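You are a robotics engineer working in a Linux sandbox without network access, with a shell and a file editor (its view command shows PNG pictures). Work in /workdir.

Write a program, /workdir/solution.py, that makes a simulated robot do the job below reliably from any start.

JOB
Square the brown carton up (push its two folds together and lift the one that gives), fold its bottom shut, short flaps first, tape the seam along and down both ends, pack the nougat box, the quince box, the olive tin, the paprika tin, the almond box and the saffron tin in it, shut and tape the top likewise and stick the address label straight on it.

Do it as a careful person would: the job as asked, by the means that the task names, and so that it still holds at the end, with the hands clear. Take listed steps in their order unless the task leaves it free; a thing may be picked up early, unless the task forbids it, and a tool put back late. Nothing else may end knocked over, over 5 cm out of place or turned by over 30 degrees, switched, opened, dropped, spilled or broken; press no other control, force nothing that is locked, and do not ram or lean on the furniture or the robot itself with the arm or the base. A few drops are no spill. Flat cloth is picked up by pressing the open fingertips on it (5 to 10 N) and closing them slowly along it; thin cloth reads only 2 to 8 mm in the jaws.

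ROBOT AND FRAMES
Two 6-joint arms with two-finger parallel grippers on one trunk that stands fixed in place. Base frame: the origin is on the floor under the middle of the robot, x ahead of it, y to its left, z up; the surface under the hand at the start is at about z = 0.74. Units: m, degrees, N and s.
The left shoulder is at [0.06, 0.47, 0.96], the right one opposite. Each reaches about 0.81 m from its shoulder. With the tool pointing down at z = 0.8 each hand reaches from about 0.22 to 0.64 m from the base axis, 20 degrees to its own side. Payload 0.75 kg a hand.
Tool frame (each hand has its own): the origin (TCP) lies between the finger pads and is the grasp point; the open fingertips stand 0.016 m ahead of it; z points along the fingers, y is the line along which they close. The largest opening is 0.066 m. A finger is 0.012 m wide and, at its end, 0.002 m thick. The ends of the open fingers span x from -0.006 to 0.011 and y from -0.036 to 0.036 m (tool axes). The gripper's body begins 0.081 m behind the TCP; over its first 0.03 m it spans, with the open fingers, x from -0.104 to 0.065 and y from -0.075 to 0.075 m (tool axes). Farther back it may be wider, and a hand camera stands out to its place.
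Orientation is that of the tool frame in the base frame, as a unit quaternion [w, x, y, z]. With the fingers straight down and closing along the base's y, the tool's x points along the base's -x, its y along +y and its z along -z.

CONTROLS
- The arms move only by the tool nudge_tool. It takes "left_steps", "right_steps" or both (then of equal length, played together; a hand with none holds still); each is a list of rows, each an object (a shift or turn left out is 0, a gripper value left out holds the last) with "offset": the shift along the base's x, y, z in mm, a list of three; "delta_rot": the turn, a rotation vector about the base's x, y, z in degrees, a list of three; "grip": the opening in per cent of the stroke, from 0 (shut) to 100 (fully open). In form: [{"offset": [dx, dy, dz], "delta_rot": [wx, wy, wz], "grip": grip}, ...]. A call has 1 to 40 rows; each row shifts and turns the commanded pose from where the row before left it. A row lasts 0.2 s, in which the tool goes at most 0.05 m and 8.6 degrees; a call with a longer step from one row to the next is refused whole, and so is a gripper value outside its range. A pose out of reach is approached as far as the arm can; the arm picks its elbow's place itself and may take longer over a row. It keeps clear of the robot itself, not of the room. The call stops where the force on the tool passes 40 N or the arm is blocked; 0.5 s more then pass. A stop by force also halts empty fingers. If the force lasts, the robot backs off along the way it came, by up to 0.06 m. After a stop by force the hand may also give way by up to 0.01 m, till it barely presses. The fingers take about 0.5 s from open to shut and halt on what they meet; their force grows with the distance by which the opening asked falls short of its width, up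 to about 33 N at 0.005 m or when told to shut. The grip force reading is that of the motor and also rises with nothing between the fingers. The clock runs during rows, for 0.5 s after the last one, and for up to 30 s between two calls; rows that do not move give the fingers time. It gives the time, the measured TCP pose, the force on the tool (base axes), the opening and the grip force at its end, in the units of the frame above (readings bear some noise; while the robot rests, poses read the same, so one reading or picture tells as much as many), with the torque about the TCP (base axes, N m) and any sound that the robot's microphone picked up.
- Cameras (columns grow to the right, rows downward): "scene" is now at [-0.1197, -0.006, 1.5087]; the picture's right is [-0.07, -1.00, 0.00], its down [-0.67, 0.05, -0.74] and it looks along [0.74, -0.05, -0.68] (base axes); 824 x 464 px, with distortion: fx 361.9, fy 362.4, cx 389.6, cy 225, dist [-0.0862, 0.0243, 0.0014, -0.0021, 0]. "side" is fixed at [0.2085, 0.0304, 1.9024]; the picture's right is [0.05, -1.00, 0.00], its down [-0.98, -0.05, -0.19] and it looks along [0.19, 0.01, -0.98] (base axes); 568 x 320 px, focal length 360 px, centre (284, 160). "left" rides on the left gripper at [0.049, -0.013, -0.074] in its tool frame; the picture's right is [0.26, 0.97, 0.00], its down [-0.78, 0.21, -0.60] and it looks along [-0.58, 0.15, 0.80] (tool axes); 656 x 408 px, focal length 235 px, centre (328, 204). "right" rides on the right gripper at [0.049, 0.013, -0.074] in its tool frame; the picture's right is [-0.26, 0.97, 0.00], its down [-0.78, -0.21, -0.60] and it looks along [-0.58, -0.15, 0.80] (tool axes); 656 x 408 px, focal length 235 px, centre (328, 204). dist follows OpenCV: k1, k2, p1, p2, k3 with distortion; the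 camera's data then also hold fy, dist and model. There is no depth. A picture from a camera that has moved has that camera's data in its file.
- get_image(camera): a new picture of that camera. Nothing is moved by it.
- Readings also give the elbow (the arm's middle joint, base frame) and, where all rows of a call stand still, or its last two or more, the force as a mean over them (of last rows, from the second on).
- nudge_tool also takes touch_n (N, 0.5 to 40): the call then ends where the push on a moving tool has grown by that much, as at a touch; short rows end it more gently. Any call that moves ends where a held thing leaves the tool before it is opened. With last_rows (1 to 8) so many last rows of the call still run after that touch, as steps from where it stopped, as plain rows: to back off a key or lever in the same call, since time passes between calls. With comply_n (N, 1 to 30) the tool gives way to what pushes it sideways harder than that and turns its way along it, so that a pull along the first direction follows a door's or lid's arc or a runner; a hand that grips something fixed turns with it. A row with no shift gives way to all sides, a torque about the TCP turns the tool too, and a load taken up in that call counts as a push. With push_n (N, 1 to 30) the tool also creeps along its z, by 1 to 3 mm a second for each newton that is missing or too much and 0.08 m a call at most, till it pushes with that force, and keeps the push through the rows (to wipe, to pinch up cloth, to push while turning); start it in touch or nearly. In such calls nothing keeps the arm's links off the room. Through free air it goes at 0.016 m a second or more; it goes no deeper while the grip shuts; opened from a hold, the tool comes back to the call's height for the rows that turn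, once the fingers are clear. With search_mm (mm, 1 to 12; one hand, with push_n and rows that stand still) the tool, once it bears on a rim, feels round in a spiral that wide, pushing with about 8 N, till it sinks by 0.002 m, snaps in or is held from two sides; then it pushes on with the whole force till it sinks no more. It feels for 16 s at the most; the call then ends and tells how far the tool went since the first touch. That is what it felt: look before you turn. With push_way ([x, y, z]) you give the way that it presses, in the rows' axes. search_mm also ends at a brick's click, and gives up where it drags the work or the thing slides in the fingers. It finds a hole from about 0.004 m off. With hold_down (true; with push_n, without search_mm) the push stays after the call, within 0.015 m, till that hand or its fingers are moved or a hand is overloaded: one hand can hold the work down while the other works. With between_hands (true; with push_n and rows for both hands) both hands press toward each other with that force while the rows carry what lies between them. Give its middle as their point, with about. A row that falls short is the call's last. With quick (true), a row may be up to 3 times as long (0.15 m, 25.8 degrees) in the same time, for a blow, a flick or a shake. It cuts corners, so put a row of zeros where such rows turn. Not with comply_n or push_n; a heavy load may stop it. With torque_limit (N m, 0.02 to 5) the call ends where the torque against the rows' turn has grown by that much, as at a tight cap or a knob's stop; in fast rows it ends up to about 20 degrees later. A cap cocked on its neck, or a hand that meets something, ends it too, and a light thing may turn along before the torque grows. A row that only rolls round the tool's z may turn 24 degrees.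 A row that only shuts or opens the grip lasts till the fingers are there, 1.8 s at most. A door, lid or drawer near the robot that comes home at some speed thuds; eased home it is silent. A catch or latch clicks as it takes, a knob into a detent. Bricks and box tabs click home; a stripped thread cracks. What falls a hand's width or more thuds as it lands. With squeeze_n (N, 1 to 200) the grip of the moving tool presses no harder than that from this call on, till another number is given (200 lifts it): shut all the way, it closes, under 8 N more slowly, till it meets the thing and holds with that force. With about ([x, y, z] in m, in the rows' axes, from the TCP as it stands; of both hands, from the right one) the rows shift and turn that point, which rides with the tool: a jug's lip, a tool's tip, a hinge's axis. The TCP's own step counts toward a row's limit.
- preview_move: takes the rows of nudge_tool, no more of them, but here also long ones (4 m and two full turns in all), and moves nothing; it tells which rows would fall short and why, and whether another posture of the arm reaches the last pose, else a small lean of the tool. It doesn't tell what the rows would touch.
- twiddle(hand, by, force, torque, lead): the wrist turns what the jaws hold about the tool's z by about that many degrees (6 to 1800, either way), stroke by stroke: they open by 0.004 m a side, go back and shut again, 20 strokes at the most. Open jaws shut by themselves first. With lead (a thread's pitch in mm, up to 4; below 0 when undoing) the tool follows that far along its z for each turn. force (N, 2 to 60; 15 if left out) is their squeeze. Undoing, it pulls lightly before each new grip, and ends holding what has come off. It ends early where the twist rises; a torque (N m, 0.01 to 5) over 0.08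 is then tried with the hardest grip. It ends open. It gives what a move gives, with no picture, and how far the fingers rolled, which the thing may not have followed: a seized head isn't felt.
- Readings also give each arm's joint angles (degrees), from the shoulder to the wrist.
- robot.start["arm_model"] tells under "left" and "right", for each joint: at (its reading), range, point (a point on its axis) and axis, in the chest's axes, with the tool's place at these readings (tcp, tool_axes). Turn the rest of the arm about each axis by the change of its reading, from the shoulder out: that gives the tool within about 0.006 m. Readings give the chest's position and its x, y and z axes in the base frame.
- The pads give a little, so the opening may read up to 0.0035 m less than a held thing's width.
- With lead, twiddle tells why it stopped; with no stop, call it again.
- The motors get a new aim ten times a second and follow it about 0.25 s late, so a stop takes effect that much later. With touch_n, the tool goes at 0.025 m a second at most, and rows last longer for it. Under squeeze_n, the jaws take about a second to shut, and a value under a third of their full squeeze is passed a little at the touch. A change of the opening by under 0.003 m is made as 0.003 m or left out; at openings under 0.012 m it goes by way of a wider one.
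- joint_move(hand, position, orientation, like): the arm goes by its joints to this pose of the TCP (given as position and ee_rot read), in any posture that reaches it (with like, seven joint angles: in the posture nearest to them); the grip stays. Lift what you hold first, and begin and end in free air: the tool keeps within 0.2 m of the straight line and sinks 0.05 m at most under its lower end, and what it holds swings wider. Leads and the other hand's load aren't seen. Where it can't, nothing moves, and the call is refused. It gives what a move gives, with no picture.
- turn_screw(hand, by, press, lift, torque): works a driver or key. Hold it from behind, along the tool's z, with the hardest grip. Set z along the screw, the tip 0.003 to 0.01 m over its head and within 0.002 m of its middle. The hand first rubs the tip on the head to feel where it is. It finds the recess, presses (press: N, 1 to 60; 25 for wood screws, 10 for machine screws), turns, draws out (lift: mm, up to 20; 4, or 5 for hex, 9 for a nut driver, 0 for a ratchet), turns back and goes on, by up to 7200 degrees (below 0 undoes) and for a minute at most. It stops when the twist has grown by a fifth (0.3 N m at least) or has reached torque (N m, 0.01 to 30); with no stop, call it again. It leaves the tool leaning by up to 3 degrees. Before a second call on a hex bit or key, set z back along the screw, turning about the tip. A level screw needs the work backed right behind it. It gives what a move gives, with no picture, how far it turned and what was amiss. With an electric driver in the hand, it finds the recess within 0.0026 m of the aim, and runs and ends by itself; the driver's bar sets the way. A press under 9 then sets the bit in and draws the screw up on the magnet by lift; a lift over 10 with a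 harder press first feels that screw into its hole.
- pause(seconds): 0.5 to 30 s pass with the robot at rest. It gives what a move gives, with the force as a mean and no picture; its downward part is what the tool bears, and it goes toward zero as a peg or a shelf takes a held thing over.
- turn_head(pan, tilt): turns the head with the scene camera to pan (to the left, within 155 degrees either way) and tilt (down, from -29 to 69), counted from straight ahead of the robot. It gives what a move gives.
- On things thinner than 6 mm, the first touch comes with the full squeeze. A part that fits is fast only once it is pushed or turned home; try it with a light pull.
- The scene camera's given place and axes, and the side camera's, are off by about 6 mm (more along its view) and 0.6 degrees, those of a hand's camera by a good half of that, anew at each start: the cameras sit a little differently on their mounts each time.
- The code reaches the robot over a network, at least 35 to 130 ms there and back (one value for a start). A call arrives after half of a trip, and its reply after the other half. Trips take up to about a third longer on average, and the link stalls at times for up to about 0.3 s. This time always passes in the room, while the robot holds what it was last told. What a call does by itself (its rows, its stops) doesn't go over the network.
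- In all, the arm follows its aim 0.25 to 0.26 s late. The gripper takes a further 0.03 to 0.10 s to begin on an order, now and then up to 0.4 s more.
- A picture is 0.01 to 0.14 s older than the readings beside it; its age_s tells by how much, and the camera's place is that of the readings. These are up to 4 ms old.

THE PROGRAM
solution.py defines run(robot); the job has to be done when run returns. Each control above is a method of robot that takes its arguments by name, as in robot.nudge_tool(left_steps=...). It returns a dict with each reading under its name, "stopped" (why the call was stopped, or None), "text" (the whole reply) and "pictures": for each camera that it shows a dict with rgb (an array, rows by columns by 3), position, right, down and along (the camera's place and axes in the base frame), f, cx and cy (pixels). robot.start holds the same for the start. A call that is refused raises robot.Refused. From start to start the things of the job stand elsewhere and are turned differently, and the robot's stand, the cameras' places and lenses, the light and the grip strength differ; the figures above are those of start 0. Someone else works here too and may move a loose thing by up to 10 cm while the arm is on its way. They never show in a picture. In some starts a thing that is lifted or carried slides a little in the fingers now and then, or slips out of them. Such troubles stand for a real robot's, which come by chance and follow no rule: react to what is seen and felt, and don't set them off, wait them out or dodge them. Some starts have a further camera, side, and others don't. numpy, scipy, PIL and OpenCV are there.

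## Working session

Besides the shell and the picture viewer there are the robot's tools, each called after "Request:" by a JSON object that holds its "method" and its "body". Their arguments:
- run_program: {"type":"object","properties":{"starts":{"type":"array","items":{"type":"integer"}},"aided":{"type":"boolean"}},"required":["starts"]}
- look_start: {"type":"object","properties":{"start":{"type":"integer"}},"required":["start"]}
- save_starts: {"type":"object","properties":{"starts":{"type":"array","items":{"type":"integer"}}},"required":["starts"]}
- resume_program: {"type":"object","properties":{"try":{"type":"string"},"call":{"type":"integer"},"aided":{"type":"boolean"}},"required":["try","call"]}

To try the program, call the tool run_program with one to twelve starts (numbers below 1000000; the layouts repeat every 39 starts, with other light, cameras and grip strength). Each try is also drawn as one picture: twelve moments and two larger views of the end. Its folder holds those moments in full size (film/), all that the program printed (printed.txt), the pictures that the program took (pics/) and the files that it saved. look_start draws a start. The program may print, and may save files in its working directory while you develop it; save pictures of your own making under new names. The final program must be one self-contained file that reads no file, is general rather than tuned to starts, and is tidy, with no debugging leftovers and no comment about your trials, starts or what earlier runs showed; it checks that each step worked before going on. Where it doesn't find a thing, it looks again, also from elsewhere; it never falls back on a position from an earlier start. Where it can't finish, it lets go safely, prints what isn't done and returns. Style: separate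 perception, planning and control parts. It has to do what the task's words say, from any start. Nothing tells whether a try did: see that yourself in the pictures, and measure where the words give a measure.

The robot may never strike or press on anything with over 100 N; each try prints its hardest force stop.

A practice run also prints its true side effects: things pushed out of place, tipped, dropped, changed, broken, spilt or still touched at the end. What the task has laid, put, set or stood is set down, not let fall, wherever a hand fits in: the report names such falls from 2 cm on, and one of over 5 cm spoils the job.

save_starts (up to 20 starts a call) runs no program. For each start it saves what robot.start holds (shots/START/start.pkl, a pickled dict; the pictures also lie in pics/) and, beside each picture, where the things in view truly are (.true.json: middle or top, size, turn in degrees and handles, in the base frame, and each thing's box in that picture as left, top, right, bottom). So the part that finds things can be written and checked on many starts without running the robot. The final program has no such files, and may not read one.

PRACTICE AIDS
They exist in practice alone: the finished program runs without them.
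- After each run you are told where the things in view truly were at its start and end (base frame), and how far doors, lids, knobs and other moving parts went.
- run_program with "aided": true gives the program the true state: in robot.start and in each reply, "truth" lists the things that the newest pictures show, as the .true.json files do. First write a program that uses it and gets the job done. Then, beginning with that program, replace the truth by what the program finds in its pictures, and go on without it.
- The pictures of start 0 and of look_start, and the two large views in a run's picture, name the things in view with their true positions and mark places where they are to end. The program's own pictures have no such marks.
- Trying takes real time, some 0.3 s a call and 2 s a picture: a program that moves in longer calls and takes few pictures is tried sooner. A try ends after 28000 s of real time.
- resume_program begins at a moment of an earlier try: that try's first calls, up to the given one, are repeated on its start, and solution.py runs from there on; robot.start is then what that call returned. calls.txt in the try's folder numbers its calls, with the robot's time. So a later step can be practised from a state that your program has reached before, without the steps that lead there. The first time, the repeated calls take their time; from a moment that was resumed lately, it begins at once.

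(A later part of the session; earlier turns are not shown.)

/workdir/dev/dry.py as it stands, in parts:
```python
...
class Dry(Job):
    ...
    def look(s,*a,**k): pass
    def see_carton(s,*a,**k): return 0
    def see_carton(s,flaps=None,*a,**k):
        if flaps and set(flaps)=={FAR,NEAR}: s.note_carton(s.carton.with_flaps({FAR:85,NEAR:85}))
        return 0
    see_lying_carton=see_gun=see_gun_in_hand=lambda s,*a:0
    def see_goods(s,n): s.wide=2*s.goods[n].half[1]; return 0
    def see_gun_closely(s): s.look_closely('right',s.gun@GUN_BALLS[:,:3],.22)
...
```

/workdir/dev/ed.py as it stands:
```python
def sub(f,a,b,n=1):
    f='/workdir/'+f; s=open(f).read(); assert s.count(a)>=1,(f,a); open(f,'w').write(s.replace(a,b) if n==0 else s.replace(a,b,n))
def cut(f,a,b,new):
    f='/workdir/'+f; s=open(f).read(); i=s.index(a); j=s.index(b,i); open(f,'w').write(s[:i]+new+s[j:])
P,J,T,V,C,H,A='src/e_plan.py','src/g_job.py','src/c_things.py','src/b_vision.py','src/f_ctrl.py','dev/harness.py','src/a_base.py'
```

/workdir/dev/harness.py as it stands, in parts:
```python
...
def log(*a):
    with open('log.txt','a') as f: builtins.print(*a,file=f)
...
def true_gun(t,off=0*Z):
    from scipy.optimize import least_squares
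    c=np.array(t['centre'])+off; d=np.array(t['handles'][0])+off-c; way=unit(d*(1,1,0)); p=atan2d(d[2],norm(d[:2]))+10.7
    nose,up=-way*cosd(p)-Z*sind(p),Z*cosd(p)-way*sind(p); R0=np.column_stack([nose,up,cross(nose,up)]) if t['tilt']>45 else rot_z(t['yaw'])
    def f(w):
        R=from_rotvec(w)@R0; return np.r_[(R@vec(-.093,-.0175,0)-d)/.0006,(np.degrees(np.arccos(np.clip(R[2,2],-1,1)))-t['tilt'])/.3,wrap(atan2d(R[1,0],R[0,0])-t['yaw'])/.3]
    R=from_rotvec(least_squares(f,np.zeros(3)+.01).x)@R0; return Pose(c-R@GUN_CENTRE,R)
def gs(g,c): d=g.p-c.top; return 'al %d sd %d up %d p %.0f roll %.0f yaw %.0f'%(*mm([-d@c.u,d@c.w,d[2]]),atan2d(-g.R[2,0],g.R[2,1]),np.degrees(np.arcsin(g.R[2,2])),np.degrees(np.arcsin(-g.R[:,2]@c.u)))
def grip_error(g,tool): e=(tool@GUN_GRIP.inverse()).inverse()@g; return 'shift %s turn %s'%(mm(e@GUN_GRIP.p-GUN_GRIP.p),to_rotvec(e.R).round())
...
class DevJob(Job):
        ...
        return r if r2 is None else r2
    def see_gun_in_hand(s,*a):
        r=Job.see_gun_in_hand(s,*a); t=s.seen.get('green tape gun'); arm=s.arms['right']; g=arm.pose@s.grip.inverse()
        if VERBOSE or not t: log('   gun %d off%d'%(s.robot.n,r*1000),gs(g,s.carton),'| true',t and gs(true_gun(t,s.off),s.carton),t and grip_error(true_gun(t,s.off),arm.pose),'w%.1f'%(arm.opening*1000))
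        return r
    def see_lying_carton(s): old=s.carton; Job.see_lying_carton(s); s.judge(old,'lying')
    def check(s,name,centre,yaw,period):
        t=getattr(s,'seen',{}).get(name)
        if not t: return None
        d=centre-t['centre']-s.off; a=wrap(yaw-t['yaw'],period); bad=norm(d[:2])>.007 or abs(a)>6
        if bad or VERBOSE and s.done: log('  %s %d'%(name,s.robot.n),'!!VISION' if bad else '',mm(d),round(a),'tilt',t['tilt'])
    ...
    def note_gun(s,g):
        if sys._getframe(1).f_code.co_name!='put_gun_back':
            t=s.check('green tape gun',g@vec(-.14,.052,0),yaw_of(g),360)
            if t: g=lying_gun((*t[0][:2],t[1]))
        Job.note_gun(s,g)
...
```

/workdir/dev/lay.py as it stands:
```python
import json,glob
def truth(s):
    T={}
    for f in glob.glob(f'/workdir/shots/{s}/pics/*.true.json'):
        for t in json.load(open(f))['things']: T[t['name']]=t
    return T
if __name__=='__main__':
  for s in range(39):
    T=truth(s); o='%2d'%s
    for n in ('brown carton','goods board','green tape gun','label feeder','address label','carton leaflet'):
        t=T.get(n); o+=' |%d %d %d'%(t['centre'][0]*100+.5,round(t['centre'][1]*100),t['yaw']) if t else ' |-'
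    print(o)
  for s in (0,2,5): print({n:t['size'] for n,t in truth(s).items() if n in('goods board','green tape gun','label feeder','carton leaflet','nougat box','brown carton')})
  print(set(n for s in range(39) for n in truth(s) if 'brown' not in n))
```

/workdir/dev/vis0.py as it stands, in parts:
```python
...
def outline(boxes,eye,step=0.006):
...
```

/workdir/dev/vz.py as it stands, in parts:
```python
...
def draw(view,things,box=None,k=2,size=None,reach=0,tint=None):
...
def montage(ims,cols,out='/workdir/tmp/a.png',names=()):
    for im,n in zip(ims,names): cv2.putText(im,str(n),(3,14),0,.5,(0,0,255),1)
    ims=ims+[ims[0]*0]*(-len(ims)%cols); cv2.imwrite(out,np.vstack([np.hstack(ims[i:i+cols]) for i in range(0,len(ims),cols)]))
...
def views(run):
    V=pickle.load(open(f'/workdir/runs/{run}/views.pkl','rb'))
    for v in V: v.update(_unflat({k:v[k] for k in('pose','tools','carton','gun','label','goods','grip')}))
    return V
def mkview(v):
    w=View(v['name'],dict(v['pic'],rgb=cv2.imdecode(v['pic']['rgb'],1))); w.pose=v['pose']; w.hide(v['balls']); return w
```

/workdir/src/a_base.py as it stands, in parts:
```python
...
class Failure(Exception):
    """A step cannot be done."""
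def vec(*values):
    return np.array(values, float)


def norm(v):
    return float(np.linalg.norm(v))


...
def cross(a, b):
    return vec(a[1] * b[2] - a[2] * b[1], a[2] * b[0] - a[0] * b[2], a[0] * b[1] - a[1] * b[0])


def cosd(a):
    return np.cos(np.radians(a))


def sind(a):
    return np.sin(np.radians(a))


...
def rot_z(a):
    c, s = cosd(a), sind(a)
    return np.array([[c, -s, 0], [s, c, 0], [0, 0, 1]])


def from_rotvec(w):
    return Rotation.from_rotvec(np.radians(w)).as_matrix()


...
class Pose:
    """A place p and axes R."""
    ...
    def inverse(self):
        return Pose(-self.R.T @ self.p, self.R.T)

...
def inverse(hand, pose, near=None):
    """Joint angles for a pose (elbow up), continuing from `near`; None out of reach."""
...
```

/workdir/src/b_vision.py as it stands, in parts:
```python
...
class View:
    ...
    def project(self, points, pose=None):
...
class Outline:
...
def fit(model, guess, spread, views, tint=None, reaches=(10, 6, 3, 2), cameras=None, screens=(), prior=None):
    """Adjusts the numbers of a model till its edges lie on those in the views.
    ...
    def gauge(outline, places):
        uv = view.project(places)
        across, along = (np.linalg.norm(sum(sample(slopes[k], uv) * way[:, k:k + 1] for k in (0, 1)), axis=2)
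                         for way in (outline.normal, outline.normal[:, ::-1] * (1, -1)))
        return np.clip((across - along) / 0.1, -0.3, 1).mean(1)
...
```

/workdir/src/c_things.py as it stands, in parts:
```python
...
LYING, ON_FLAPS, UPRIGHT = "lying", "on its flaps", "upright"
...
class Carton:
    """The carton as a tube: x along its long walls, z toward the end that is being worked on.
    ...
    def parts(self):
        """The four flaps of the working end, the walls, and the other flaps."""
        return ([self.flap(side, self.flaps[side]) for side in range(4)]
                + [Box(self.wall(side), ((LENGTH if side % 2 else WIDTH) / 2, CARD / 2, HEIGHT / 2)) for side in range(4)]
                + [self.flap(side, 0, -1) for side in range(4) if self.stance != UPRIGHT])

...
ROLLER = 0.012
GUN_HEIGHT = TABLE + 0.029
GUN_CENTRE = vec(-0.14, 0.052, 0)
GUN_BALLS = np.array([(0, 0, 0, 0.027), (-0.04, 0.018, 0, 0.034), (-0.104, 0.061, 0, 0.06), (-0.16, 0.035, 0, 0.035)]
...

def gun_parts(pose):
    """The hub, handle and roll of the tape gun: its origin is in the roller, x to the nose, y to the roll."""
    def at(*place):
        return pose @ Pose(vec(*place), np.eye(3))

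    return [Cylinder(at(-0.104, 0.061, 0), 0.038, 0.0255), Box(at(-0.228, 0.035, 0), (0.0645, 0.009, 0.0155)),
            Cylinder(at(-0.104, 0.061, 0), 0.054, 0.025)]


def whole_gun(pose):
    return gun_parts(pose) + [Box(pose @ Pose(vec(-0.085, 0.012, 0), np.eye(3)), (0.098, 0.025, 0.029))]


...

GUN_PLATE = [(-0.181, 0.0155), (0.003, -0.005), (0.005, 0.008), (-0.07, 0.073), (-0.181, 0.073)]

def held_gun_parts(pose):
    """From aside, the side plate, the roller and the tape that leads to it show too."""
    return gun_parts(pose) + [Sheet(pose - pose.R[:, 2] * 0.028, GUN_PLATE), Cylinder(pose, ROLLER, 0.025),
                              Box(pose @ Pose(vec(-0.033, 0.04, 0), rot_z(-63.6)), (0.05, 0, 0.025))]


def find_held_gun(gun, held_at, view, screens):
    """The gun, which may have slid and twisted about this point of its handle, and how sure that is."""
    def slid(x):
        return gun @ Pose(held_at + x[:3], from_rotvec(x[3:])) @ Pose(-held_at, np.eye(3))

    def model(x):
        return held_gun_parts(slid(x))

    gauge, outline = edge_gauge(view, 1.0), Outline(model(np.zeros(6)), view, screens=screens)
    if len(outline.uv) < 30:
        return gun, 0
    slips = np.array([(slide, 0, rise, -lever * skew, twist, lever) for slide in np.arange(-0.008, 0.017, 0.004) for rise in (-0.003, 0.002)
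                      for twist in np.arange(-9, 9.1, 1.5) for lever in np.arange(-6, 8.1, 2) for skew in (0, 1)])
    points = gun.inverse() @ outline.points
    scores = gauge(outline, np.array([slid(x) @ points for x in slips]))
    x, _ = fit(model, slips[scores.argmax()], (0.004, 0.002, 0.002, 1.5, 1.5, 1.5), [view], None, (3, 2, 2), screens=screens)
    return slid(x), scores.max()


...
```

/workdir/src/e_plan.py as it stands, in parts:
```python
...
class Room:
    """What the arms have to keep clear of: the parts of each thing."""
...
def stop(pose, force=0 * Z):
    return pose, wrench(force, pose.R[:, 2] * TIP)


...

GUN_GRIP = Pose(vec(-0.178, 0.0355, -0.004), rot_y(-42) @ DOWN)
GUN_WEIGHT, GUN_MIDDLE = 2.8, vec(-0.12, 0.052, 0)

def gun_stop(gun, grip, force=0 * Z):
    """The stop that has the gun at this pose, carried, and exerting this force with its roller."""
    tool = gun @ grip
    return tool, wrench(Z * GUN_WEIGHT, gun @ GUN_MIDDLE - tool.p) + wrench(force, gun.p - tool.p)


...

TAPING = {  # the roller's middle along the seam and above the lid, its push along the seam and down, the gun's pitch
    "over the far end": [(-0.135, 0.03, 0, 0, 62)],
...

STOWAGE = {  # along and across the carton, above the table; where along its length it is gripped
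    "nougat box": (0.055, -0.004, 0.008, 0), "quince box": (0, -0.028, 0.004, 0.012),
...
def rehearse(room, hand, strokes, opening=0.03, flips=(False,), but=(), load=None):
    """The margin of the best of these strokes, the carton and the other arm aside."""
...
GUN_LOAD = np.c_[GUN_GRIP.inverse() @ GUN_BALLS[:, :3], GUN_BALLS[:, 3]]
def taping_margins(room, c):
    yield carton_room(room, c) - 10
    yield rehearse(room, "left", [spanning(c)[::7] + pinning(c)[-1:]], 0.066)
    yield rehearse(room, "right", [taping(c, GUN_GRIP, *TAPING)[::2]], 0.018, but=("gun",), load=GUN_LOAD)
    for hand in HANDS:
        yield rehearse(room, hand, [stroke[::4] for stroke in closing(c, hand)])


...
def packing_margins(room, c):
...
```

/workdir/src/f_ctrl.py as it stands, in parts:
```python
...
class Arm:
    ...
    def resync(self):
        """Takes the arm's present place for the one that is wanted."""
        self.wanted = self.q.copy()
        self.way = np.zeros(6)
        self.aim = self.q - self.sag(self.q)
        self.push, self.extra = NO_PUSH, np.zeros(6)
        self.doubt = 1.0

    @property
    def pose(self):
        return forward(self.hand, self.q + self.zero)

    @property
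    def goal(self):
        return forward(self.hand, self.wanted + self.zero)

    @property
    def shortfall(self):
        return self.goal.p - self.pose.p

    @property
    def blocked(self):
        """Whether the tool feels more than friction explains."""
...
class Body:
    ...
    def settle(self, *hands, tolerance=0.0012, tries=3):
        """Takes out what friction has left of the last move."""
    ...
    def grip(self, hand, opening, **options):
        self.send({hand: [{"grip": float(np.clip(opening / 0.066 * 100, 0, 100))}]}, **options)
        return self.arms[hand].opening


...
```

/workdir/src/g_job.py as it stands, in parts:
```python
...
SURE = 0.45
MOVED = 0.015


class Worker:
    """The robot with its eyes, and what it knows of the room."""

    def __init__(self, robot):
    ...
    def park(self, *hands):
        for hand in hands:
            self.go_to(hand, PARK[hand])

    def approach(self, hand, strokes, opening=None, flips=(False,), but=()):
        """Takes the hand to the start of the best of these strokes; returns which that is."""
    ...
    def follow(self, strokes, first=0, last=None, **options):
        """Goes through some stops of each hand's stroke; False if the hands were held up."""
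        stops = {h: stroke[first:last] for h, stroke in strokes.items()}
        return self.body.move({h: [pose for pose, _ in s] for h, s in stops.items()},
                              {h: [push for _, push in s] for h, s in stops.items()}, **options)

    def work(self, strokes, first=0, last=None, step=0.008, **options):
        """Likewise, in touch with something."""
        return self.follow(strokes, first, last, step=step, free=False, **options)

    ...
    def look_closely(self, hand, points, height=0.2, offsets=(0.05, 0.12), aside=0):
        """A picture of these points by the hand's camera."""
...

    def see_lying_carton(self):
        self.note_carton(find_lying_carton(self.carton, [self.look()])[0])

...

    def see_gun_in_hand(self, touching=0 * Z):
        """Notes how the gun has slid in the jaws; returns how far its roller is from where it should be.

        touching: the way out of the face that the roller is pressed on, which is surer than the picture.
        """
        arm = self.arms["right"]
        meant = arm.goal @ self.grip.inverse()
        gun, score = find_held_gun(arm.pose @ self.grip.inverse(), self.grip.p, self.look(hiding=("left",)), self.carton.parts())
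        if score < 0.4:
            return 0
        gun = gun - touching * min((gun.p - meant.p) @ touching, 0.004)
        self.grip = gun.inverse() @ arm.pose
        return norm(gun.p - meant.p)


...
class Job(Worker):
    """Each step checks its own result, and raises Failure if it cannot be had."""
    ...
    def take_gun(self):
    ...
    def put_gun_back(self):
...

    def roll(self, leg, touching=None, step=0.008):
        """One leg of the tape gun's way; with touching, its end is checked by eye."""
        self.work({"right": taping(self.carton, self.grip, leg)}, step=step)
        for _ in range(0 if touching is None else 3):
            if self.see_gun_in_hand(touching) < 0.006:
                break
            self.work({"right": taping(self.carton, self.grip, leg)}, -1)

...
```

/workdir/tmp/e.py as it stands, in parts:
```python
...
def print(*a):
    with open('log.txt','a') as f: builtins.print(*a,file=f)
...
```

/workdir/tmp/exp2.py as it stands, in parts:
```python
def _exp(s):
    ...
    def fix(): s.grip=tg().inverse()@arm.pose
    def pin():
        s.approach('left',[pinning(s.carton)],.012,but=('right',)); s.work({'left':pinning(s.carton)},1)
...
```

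```bash
cd /workdir && export PYTHONPATH=dev:$PYTHONPATH OMP_NUM_THREADS=1; R=$(ls runs | tail -1); cat runs/$R/log.txt | sed 's/ dq .*Fu/ Fu/; s/| read//' | cut -c1-150; cat > tmp/v1.py <<'E'
from vz import *
V=views(sys.argv[1]); ims=[]; N=[]
for v in V:
    if v['name']=='left': w=mkview(v); c=v['carton']; uv=w.project(c.top+c.u*.109-Z*.03); ims.append(draw(w,[],np.r_[uv-110,uv+110],size=(320,320))); N.append(v['n'])
for v in [v for v in V if v['by'][0]=='see_carton'][-3:]:
    w=mkview(v); c=v['carton']; uv=w.project(c.top-c.u*.109-Z*.03); ims.append(draw(w,[],np.r_[uv-40,uv+40],size=(320,320))); N.append(v['n'])
montage(ims,3,names=N)
E
python3 tmp/v1.py $R
```

```text
== exp call 182 t368
far free al -127 sd 1 up -22 p 75 roll -0 yaw 0  al -124 sd -1 up -21 p 75 roll -0 yaw 0 t6 0.15 Fu 10.5 w21.7
  to -108 -22 al -120 sd -1 up -19 p 72 roll -0 yaw 1  al -114 sd -3 up -19 p 74 roll 0 yaw 0 t6 -0.36 Fu 11.1 w21.9
  to -108 -6 al -118 sd -1 up -2 p 72 roll -0 yaw 1  al -114 sd -2 up -2 p 73 roll 0 yaw -0 t6 -0.39 Fu -3.8 w21.7
  to -106 3 al -112 sd -1 up 6 p 74 roll 0 yaw 0  al -108 sd -2 up 5 p 74 roll 0 yaw 0 t6 -0.09 Fu 1.4 w21.7
  to -98 6 al -103 sd -1 up 12 p 74 roll -0 yaw 1  al -101 sd -2 up 11 p 74 roll 0 yaw 0 t6 -0.01 Fu 8.6 w21.7
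  to -70 7 al -76 sd 4 up 13 p 73 roll -1 yaw 2  al -71 sd 2 up 12 p 74 roll -0 yaw -0 t6 0.06 Fu 7.1 w21.7
  far 225 on [354, -67] y32 c87.7 [90, 90, 90, 90] d [1, -1] -0.4 0.3
Traceback (most recent call last):
  File "solution.py", line 1875, in work
    return self.follow(strokes, first, last, step=step, free=False, **options)
           
  File "solution.py", line 1870, in follow
    return self.body.move({h: [pose for pose, _ in s] for h, s in stops.items()},
           
  File "solution.py", line 1701, in move
    return self.play({h: self.arms[h].joints_along(poses[h]) for h in paths}, loads, **options)
                         
  File "solution.py", line 1633, in joints_along
    raise Failure(f"the {self.hand} arm does not reach {pose.p.round(3)}")
<run_path>.Failure: the right arm does not reach [0.5 0.  1.1]

cpu 1
```

View /workdir/tmp/a.png

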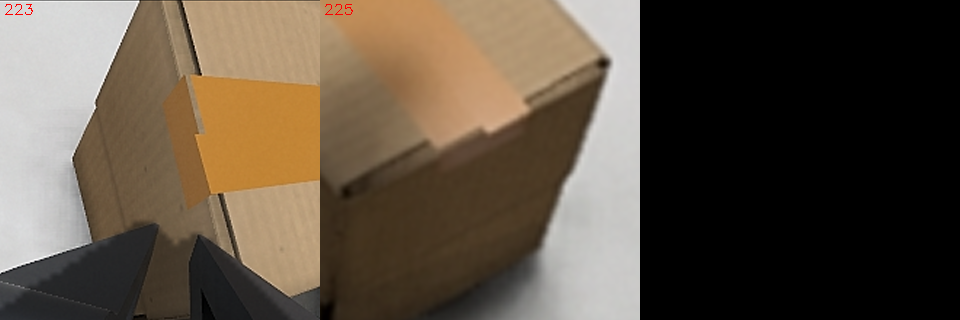

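```bash
cd /workdir && export PYTHONPATH=dev:$PYTHONPATH OMP_NUM_THREADS=1; python3 - <<'E'
from ed import *
cut(T,'GUN_CENTRE =','def gun_parts','''GUN_CENTRE = vec(-0.141, 0.049, 0)
GUN_BALLS = np.array([(0, 0, 0, 0.027), (-0.041, 0.015, 0, 0.034), (-0.105, 0.058, 0, 0.06), (-0.161, 0.032, 0, 0.035)]
                     + [(x, 0.032, 0, 0.019) for x in (-0.21, -0.245, -0.28)])


''')
sub(T,'at(-0.104, 0.061, 0)','at(-0.105, 0.058, 0)',0); sub(T,'at(-0.228, 0.035, 0)','at(-0.229, 0.032, 0)'); sub(T,'vec(-0.085, 0.012, 0)','vec(-0.086, 0.009, 0)')
sub(T,'[(-0.181, 0.0155), (0.003, -0.005), (0.005, 0.008), (-0.07, 0.073), (-0.181, 0.073)]','[(-0.182, 0.0125), (0.002, -0.008), (0.004, 0.005), (-0.071, 0.07), (-0.182, 0.07)]')
sub(T,'vec(-0.033, 0.04, 0)','vec(-0.034, 0.037, 0)')
cut(T,'    slips = np.array','    x, _ = fit(model, slips','''    small = [(slide, 0, rise, -lever * skew, twist, lever) for slide in np.arange(-0.008, 0.017, 0.004) for rise in (-0.003, 0.002)
             for twist in np.arange(-9, 9.1, 1.5) for lever in np.arange(-6, 8.1, 2) for skew in (0, 1)]
    large = [(slide, 0, rise, 0, twist, lever) for slide in np.arange(-0.008, 0.029, 0.006) for rise in np.arange(-0.039, 0.01, 0.004)
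             for twist in np.arange(-25, 25.1, 2) for lever in (-2, 1)]
    slips, points = np.array(small + large), gun.inverse() @ outline.points - held_at
    places = points @ Rotation.from_rotvec(slips[:, 3:], degrees=True).as_matrix().transpose(0, 2, 1) + held_at + slips[:, None, :3]
    scores = gauge(outline, gun @ places) - 0.04 * (np.arange(len(slips)) >= len(small))
''')
sub(P,'vec(-0.178, 0.0355, -0.004)','vec(-0.179, 0.0325, -0.004)'); sub(P,'vec(-0.12, 0.052, 0)','vec(-0.12, 0.049, 0)')
cut(P,'TAPING = {','STOWAGE =','''# The roller's middle along the seam and above the lid; the way it is led into an end and its push
# on the lid; the gun's pitch, and its slew, which keeps the side plate off the far edge.
TAPING = {
    "over the far end": [(-0.135, 0.03, 0, 0, 62, 3)],
    "behind the far end": [(-0.138, 0, 0, 0, 68, 5), (-0.133, -0.046, 0, 0, 75, 5)],
    "onto the far end": [(-0.123, -0.046, 1, 0, 75, 5)],
    "up the far end": [(-0.123, -0.025, 1, 0, 73, 5), (-0.122, -0.006, 1, 0, 70, 3), (-0.12, 0.004, 1, 1, 68, 2),
                       (-0.1145, 0.009, 0.8, 3, 67, 1), (-0.108, 0.01, 0.5, 4.5, 66, 0), (-0.095, 0.01, 0, 4.5, 66, 0)],
    "to the left hand": [(-0.04, 0.01, 0, 4.5, 66, 0)],
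    "past the middle": [(0.035, 0.01, 0, 4.5, 56, 0)],
    "to the near edge": [(0.09, 0.01, 0, 4, 44, 0)],
    "round the near edge": [(0.11, 0.01, 0, 3.5, 40, 0), (0.121, 0.007, 0, 2, 38, 0), (0.127, -0.002, 0, 1, 37, 0),
                            (0.128, -0.019, 0, 0, 36, 0)],
    "onto the near end": [(0.121, -0.02, -1, 0, 36, 0)],
    "down the near end": [(0.121, -0.064, -1, 0, 36, 0)],
    "off": [(0.135, -0.05, 0, 0, 38, 0), (0.142, -0.02, 0, 0, 42, 0), (0.135, 0.06, 0, 0, 48, 0)],
}


def taping(carton, grip, *legs, lead=0):
    """The gun is drawn toward the robot, handle first; at the ends it is led into the wall by lead."""
    way, stroke = -carton.u, []
    for along, above, into, down, pitch, slew in (row for leg in legs for row in TAPING[leg]):
        nose, up = -way * cosd(pitch) - Z * sind(pitch), Z * cosd(pitch) - way * sind(pitch)
        gun = Pose(carton.top + way * (along + into * lead) + Z * above, rot_z(-slew) @ np.column_stack([nose, up, cross(nose, up)]))
        stroke.append(gun_stop(gun, grip, (0.25 * way - Z) * down))
    return stroke


''')
sub(P,'[taping(c, GUN_GRIP, *TAPING)[::2]]','[taping(c, GUN_GRIP, *TAPING)]')
sub(C,'''    @property
    def blocked''','''    @property
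    def twist(self):
        """The torque about the tool's z, which has little friction in it."""
        return self.torque @ self.pose.R[:, 2]

    @property
    def blocked''')
cut(J,'    def see_gun_in_hand','\n\n# =====','''    def see_gun_in_hand(self, on_lid=False):
        """Notes how the gun sits in the jaws now; raises Slipped if it cannot be worked with like that."""
        arm = self.arms["right"]
        if arm.opening < 0.012:
            raise Slipped("the tape gun has left the hand")
        gun, score = find_held_gun(arm.pose @ self.grip.inverse(), self.grip.p, self.look(hiding=("left",)), self.carton.parts())
        if score > 0.4:
            gap = gun.p[2] - self.carton.top[2] - ROLLER
            self.grip = (gun - Z * min(gap, 0.004) * on_lid).inverse() @ arm.pose
        if self.grip.p[2] > GUN_GRIP.p[2] + 0.014 or self.grip.gap(GUN_GRIP)[1] > 16:
            raise Slipped("the tape gun has slid in the hand")
''')
sub(J,'''MOVED = 0.015
''','''MOVED = 0.015


class Slipped(Failure):
    """A thing no longer sits in the hand as it should."""
''')
cut(J,'    def roll(self','    def pin(','''    def roll(self, leg, lead=0, step=0.008):
        self.work({"right": taping(self.carton, self.grip, leg, lead=lead)}, step=step)

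    def steer(self, leg, on_lid=False):
        """Puts the roller where this leg ends, however the gun has moved in the jaws."""
        for _ in range(3):
            self.see_gun_in_hand(on_lid)
            end = taping(self.carton, self.grip, leg)[-1:]
            if norm((end[0][0] @ self.grip.inverse()).p - (self.arms["right"].pose @ self.grip.inverse()).p) < 0.006:
                return
            self.work({"right": end})

    def press_on(self, leg, way, force=3.6):
        """Leads the roller into an end of the carton till the wrist feels it; returns how far it is led."""
        arm, lead = self.arms["right"], 0.009
        free, lever = arm.twist, cross((arm.pose @ self.grip.inverse()).p - arm.pose.p, way) @ arm.pose.R[:, 2]
        for _ in range(5):
            self.roll(leg, lead)
            lack = force - (free - arm.twist) / lever
            if abs(lack) < 0.8:
                break
            lead += np.clip(lack / 350, -0.004, 0.006)
        return lead

    def ready_gun(self):
        """Brings the gun over the far end, with a new grip if it slides on the way."""
        for _ in range(4):
            self.take_gun()
            try:
                self.approach("right", [taping(self.carton, self.grip, *TAPING)], but=("left",))
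                self.body.settle("right")
                return self.steer("over the far end")
            except Slipped:
                self.put_gun_back()
        raise Failure("the tape gun does not stay in the hand")

    def lay_tape(self):
        """One strip, without lifting the roller."""
        self.roll("behind the far end", step=0.015)
        self.steer("behind the far end")
        self.roll("up the far end", self.press_on("onto the far end", -self.carton.u))
        self.steer("up the far end", True)
        self.roll("to the left hand")
        self.pin()
        for leg in ("past the middle", "to the near edge", "round the near edge"):
            self.roll(leg)
            self.steer(leg, leg != "round the near edge")
        self.roll("down the near end", self.press_on("onto the near end", self.carton.u))
        self.roll("off", step=0.015)

    def tape(self):
        self.ready_gun()
        self.lay_tape()
        left = self.arms["left"].goal
        self.follow({"left": [stop(left), stop(left + Z * 0.04 + self.carton.w * 0.04)]})
        self.park("left")
        self.put_gun_back()
        self.park("right")
        self.see_carton()
        c = self.carton
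        self.look_closely("left", c.top + c.u * 0.109 - Z * 0.025, 0.08, (0.02, 0.05), c.u * 0.14 + c.w * 0.07)
        self.look_closely("left", c.top - c.u * 0.109 - Z * 0.025, 0.1, (0.02, 0.05), -c.u * 0.09 + c.w * 0.09)
        self.park("left")

''')
cut(H,'    def see_gun_in_hand','    def see_lying','''    def see_gun_in_hand(s,*a):
        try: Job.see_gun_in_hand(s,*a)
        finally:
            t=s.seen.get('green tape gun'); arm=s.arms['right']; g=arm.pose@s.grip.inverse(); t=t and true_gun(t,s.off)
            if VERBOSE or t and norm(t.p-g.p)>.007 or sys.exc_info()[0]: log('   gun %d'%s.robot.n,gs(g,s.carton),'| true',t and gs(t,s.carton),t and grip_error(t,arm.pose),'w%.1f'%(arm.opening*1000),sys.exc_info()[1] or '')
    def roll(s,leg,lead=0,**k):
        Job.roll(s,leg,lead,**k)
        if VERBOSE and lead: log('   ',leg,'lead %.1f t6 %.2f'%(lead*1000,s.arms['right'].twist),gs(s.arms['right'].pose@s.grip.inverse(),s.carton))
''')
sub(H,'g@vec(-.14,.052,0)','g@GUN_CENTRE')
sub('dev/dry.py',"    def see_goods(s,n)","    def press_on(s,leg,way): s.roll(leg,.01); return .01\n    def see_goods(s,n)")
E
cat > tmp/r1.py <<'E'
from vz import *
room=Room(); room.things.pop('leaflet')
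for x in (0.355,0.37,0.385):
    for y in (-0.075,-0.045,-0.03,0):
      o='x%.3f y%.3f '%(x,y)
      for yaw in (25,29,33,37,41):
        c=Carton(x,y,yaw,90,UPRIGHT); o+=' |'
        S=taping(c, GUN_GRIP, *TAPING)
        o+=' %3d %3d'%tuple(rehearse(room, "right", [s], 0.018, load=GUN_LOAD) for s in (S[:10],S[9:]))
        m=np.round(list(packing_margins(room,c))).astype(int); m[2]=99
        o+=' o%3d(%2d)'%(m.min(),m.argmin())
      print(o)
E
python3 tmp/r1.py; python3 tmp/gh2.py 076_start17 077_start3 2>&1 | tail -3; cat tmp/gh2.py
```

```text
x0.355 y-0.075  |  27 -53 o-99( 9) |  26   8 o-99( 9) |  27   8 o-99( 9) |  24   9 o-99( 9) |  19   9 o-99( 9)
x0.355 y-0.045  |  27 -52 o  2(11) |  25   8 o  6(11) |  20   9 o 11( 9) |  14   9 o 11( 9) |   7   9 o 11( 9)
x0.355 y-0.030  |  25 -52 o  2(11) |  20   8 o  6(11) |  14   8 o 11( 6) |   7   9 o 12( 6) |  -2   8 o 13( 6)
x0.355 y0.000  |  15 -51 o  2(11) |   7   8 o  6(11) |  -2   8 o  8( 6) | -99   9 o  9( 6) | -99   9 o 10( 6)
x0.370 y-0.075  |  27   8 o-99( 9) |  27   9 o-99( 9) |  23   9 o-99( 9) |  18   9 o-99( 9) |  12   9 o-99( 9)
x0.370 y-0.045  |  24 -59 o  4( 9) |  19   9 o  4( 9) |  12   8 o  5( 9) |   5   9 o  5( 9) |  -5   9 o  5( 9)
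x0.370 y-0.030  |  19 -59 o  6( 3) |  13   8 o 11( 3) |   5   8 o 11( 6) |  -5   9 o 12( 6) | -99   9 o 13( 6)
x0.370 y0.000  |   7 -58 o  5( 3) |  -3   9 o  9( 6) | -99   9 o  9( 6) | -99   8 o  9( 6) | -99   9 o 10( 6)
x0.385 y-0.075  |  27   9 o-99( 9) |  22   8 o-99( 9) |  16   8 o-99( 9) |  10   8 o-99( 9) |   2   9 o-99( 9)
x0.385 y-0.045  |  18   8 o -6( 9) |  11   9 o -5( 9) |   3   9 o -4( 9) |  -9   9 o -4( 9) | -99   9 o -3( 9)
x0.385 y-0.030  |  12   8 o  5( 3) |   4   8 o  8( 9) |  -8   9 o  8( 9) | -99   9 o  9( 9) | -99   8 o  9( 9)
x0.385 y0.000  |  -4 -63 o  3( 3) | -99   9 o  8( 3) | -99   9 o 10( 6) | -99   9 o 10( 6) | -99   8 o 11( 6)
076 157 [-2, -1, -2] [-0. -0.  1.] 0.46  | 077 154 [0, 1, 1] [2. 0. 1.] 0.60  | [-1, 0, -1] [1, 1, 2] 0.36585140228271484
import sys; sys.path.insert(0,'tmp')
from gh import *
ims=[];E=[]
for v in held(*sys.argv[1:]):
    w=bare(v); g=v['tools']['right']@GUN_GRIP.inverse(); t0=time.time()
    e,sc=find_held_gun(g,GUN_GRIP.p,w,v['carton'].parts()); d=e.p-v['g'].p; u=unit(v['g'].R[:,0]*(1,1,0))
    E.append([-d@u,d@cross(Z,u),d[2]]); bad=norm(d)>.007
    print(v['run'][:3],v['n'],mm(E[-1]),to_rotvec(v['g'].R.T@e.R).round(),'%.2f'%sc,'!'*bad,end=' | ')
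    if bad: ims.append(draw(w,[held_gun_parts(e)],size=(300,300)))
print(mm(np.median(E,0)),mm(np.std(E,0)),time.time()-t0)
if ims: montage(ims[:15],5)
```

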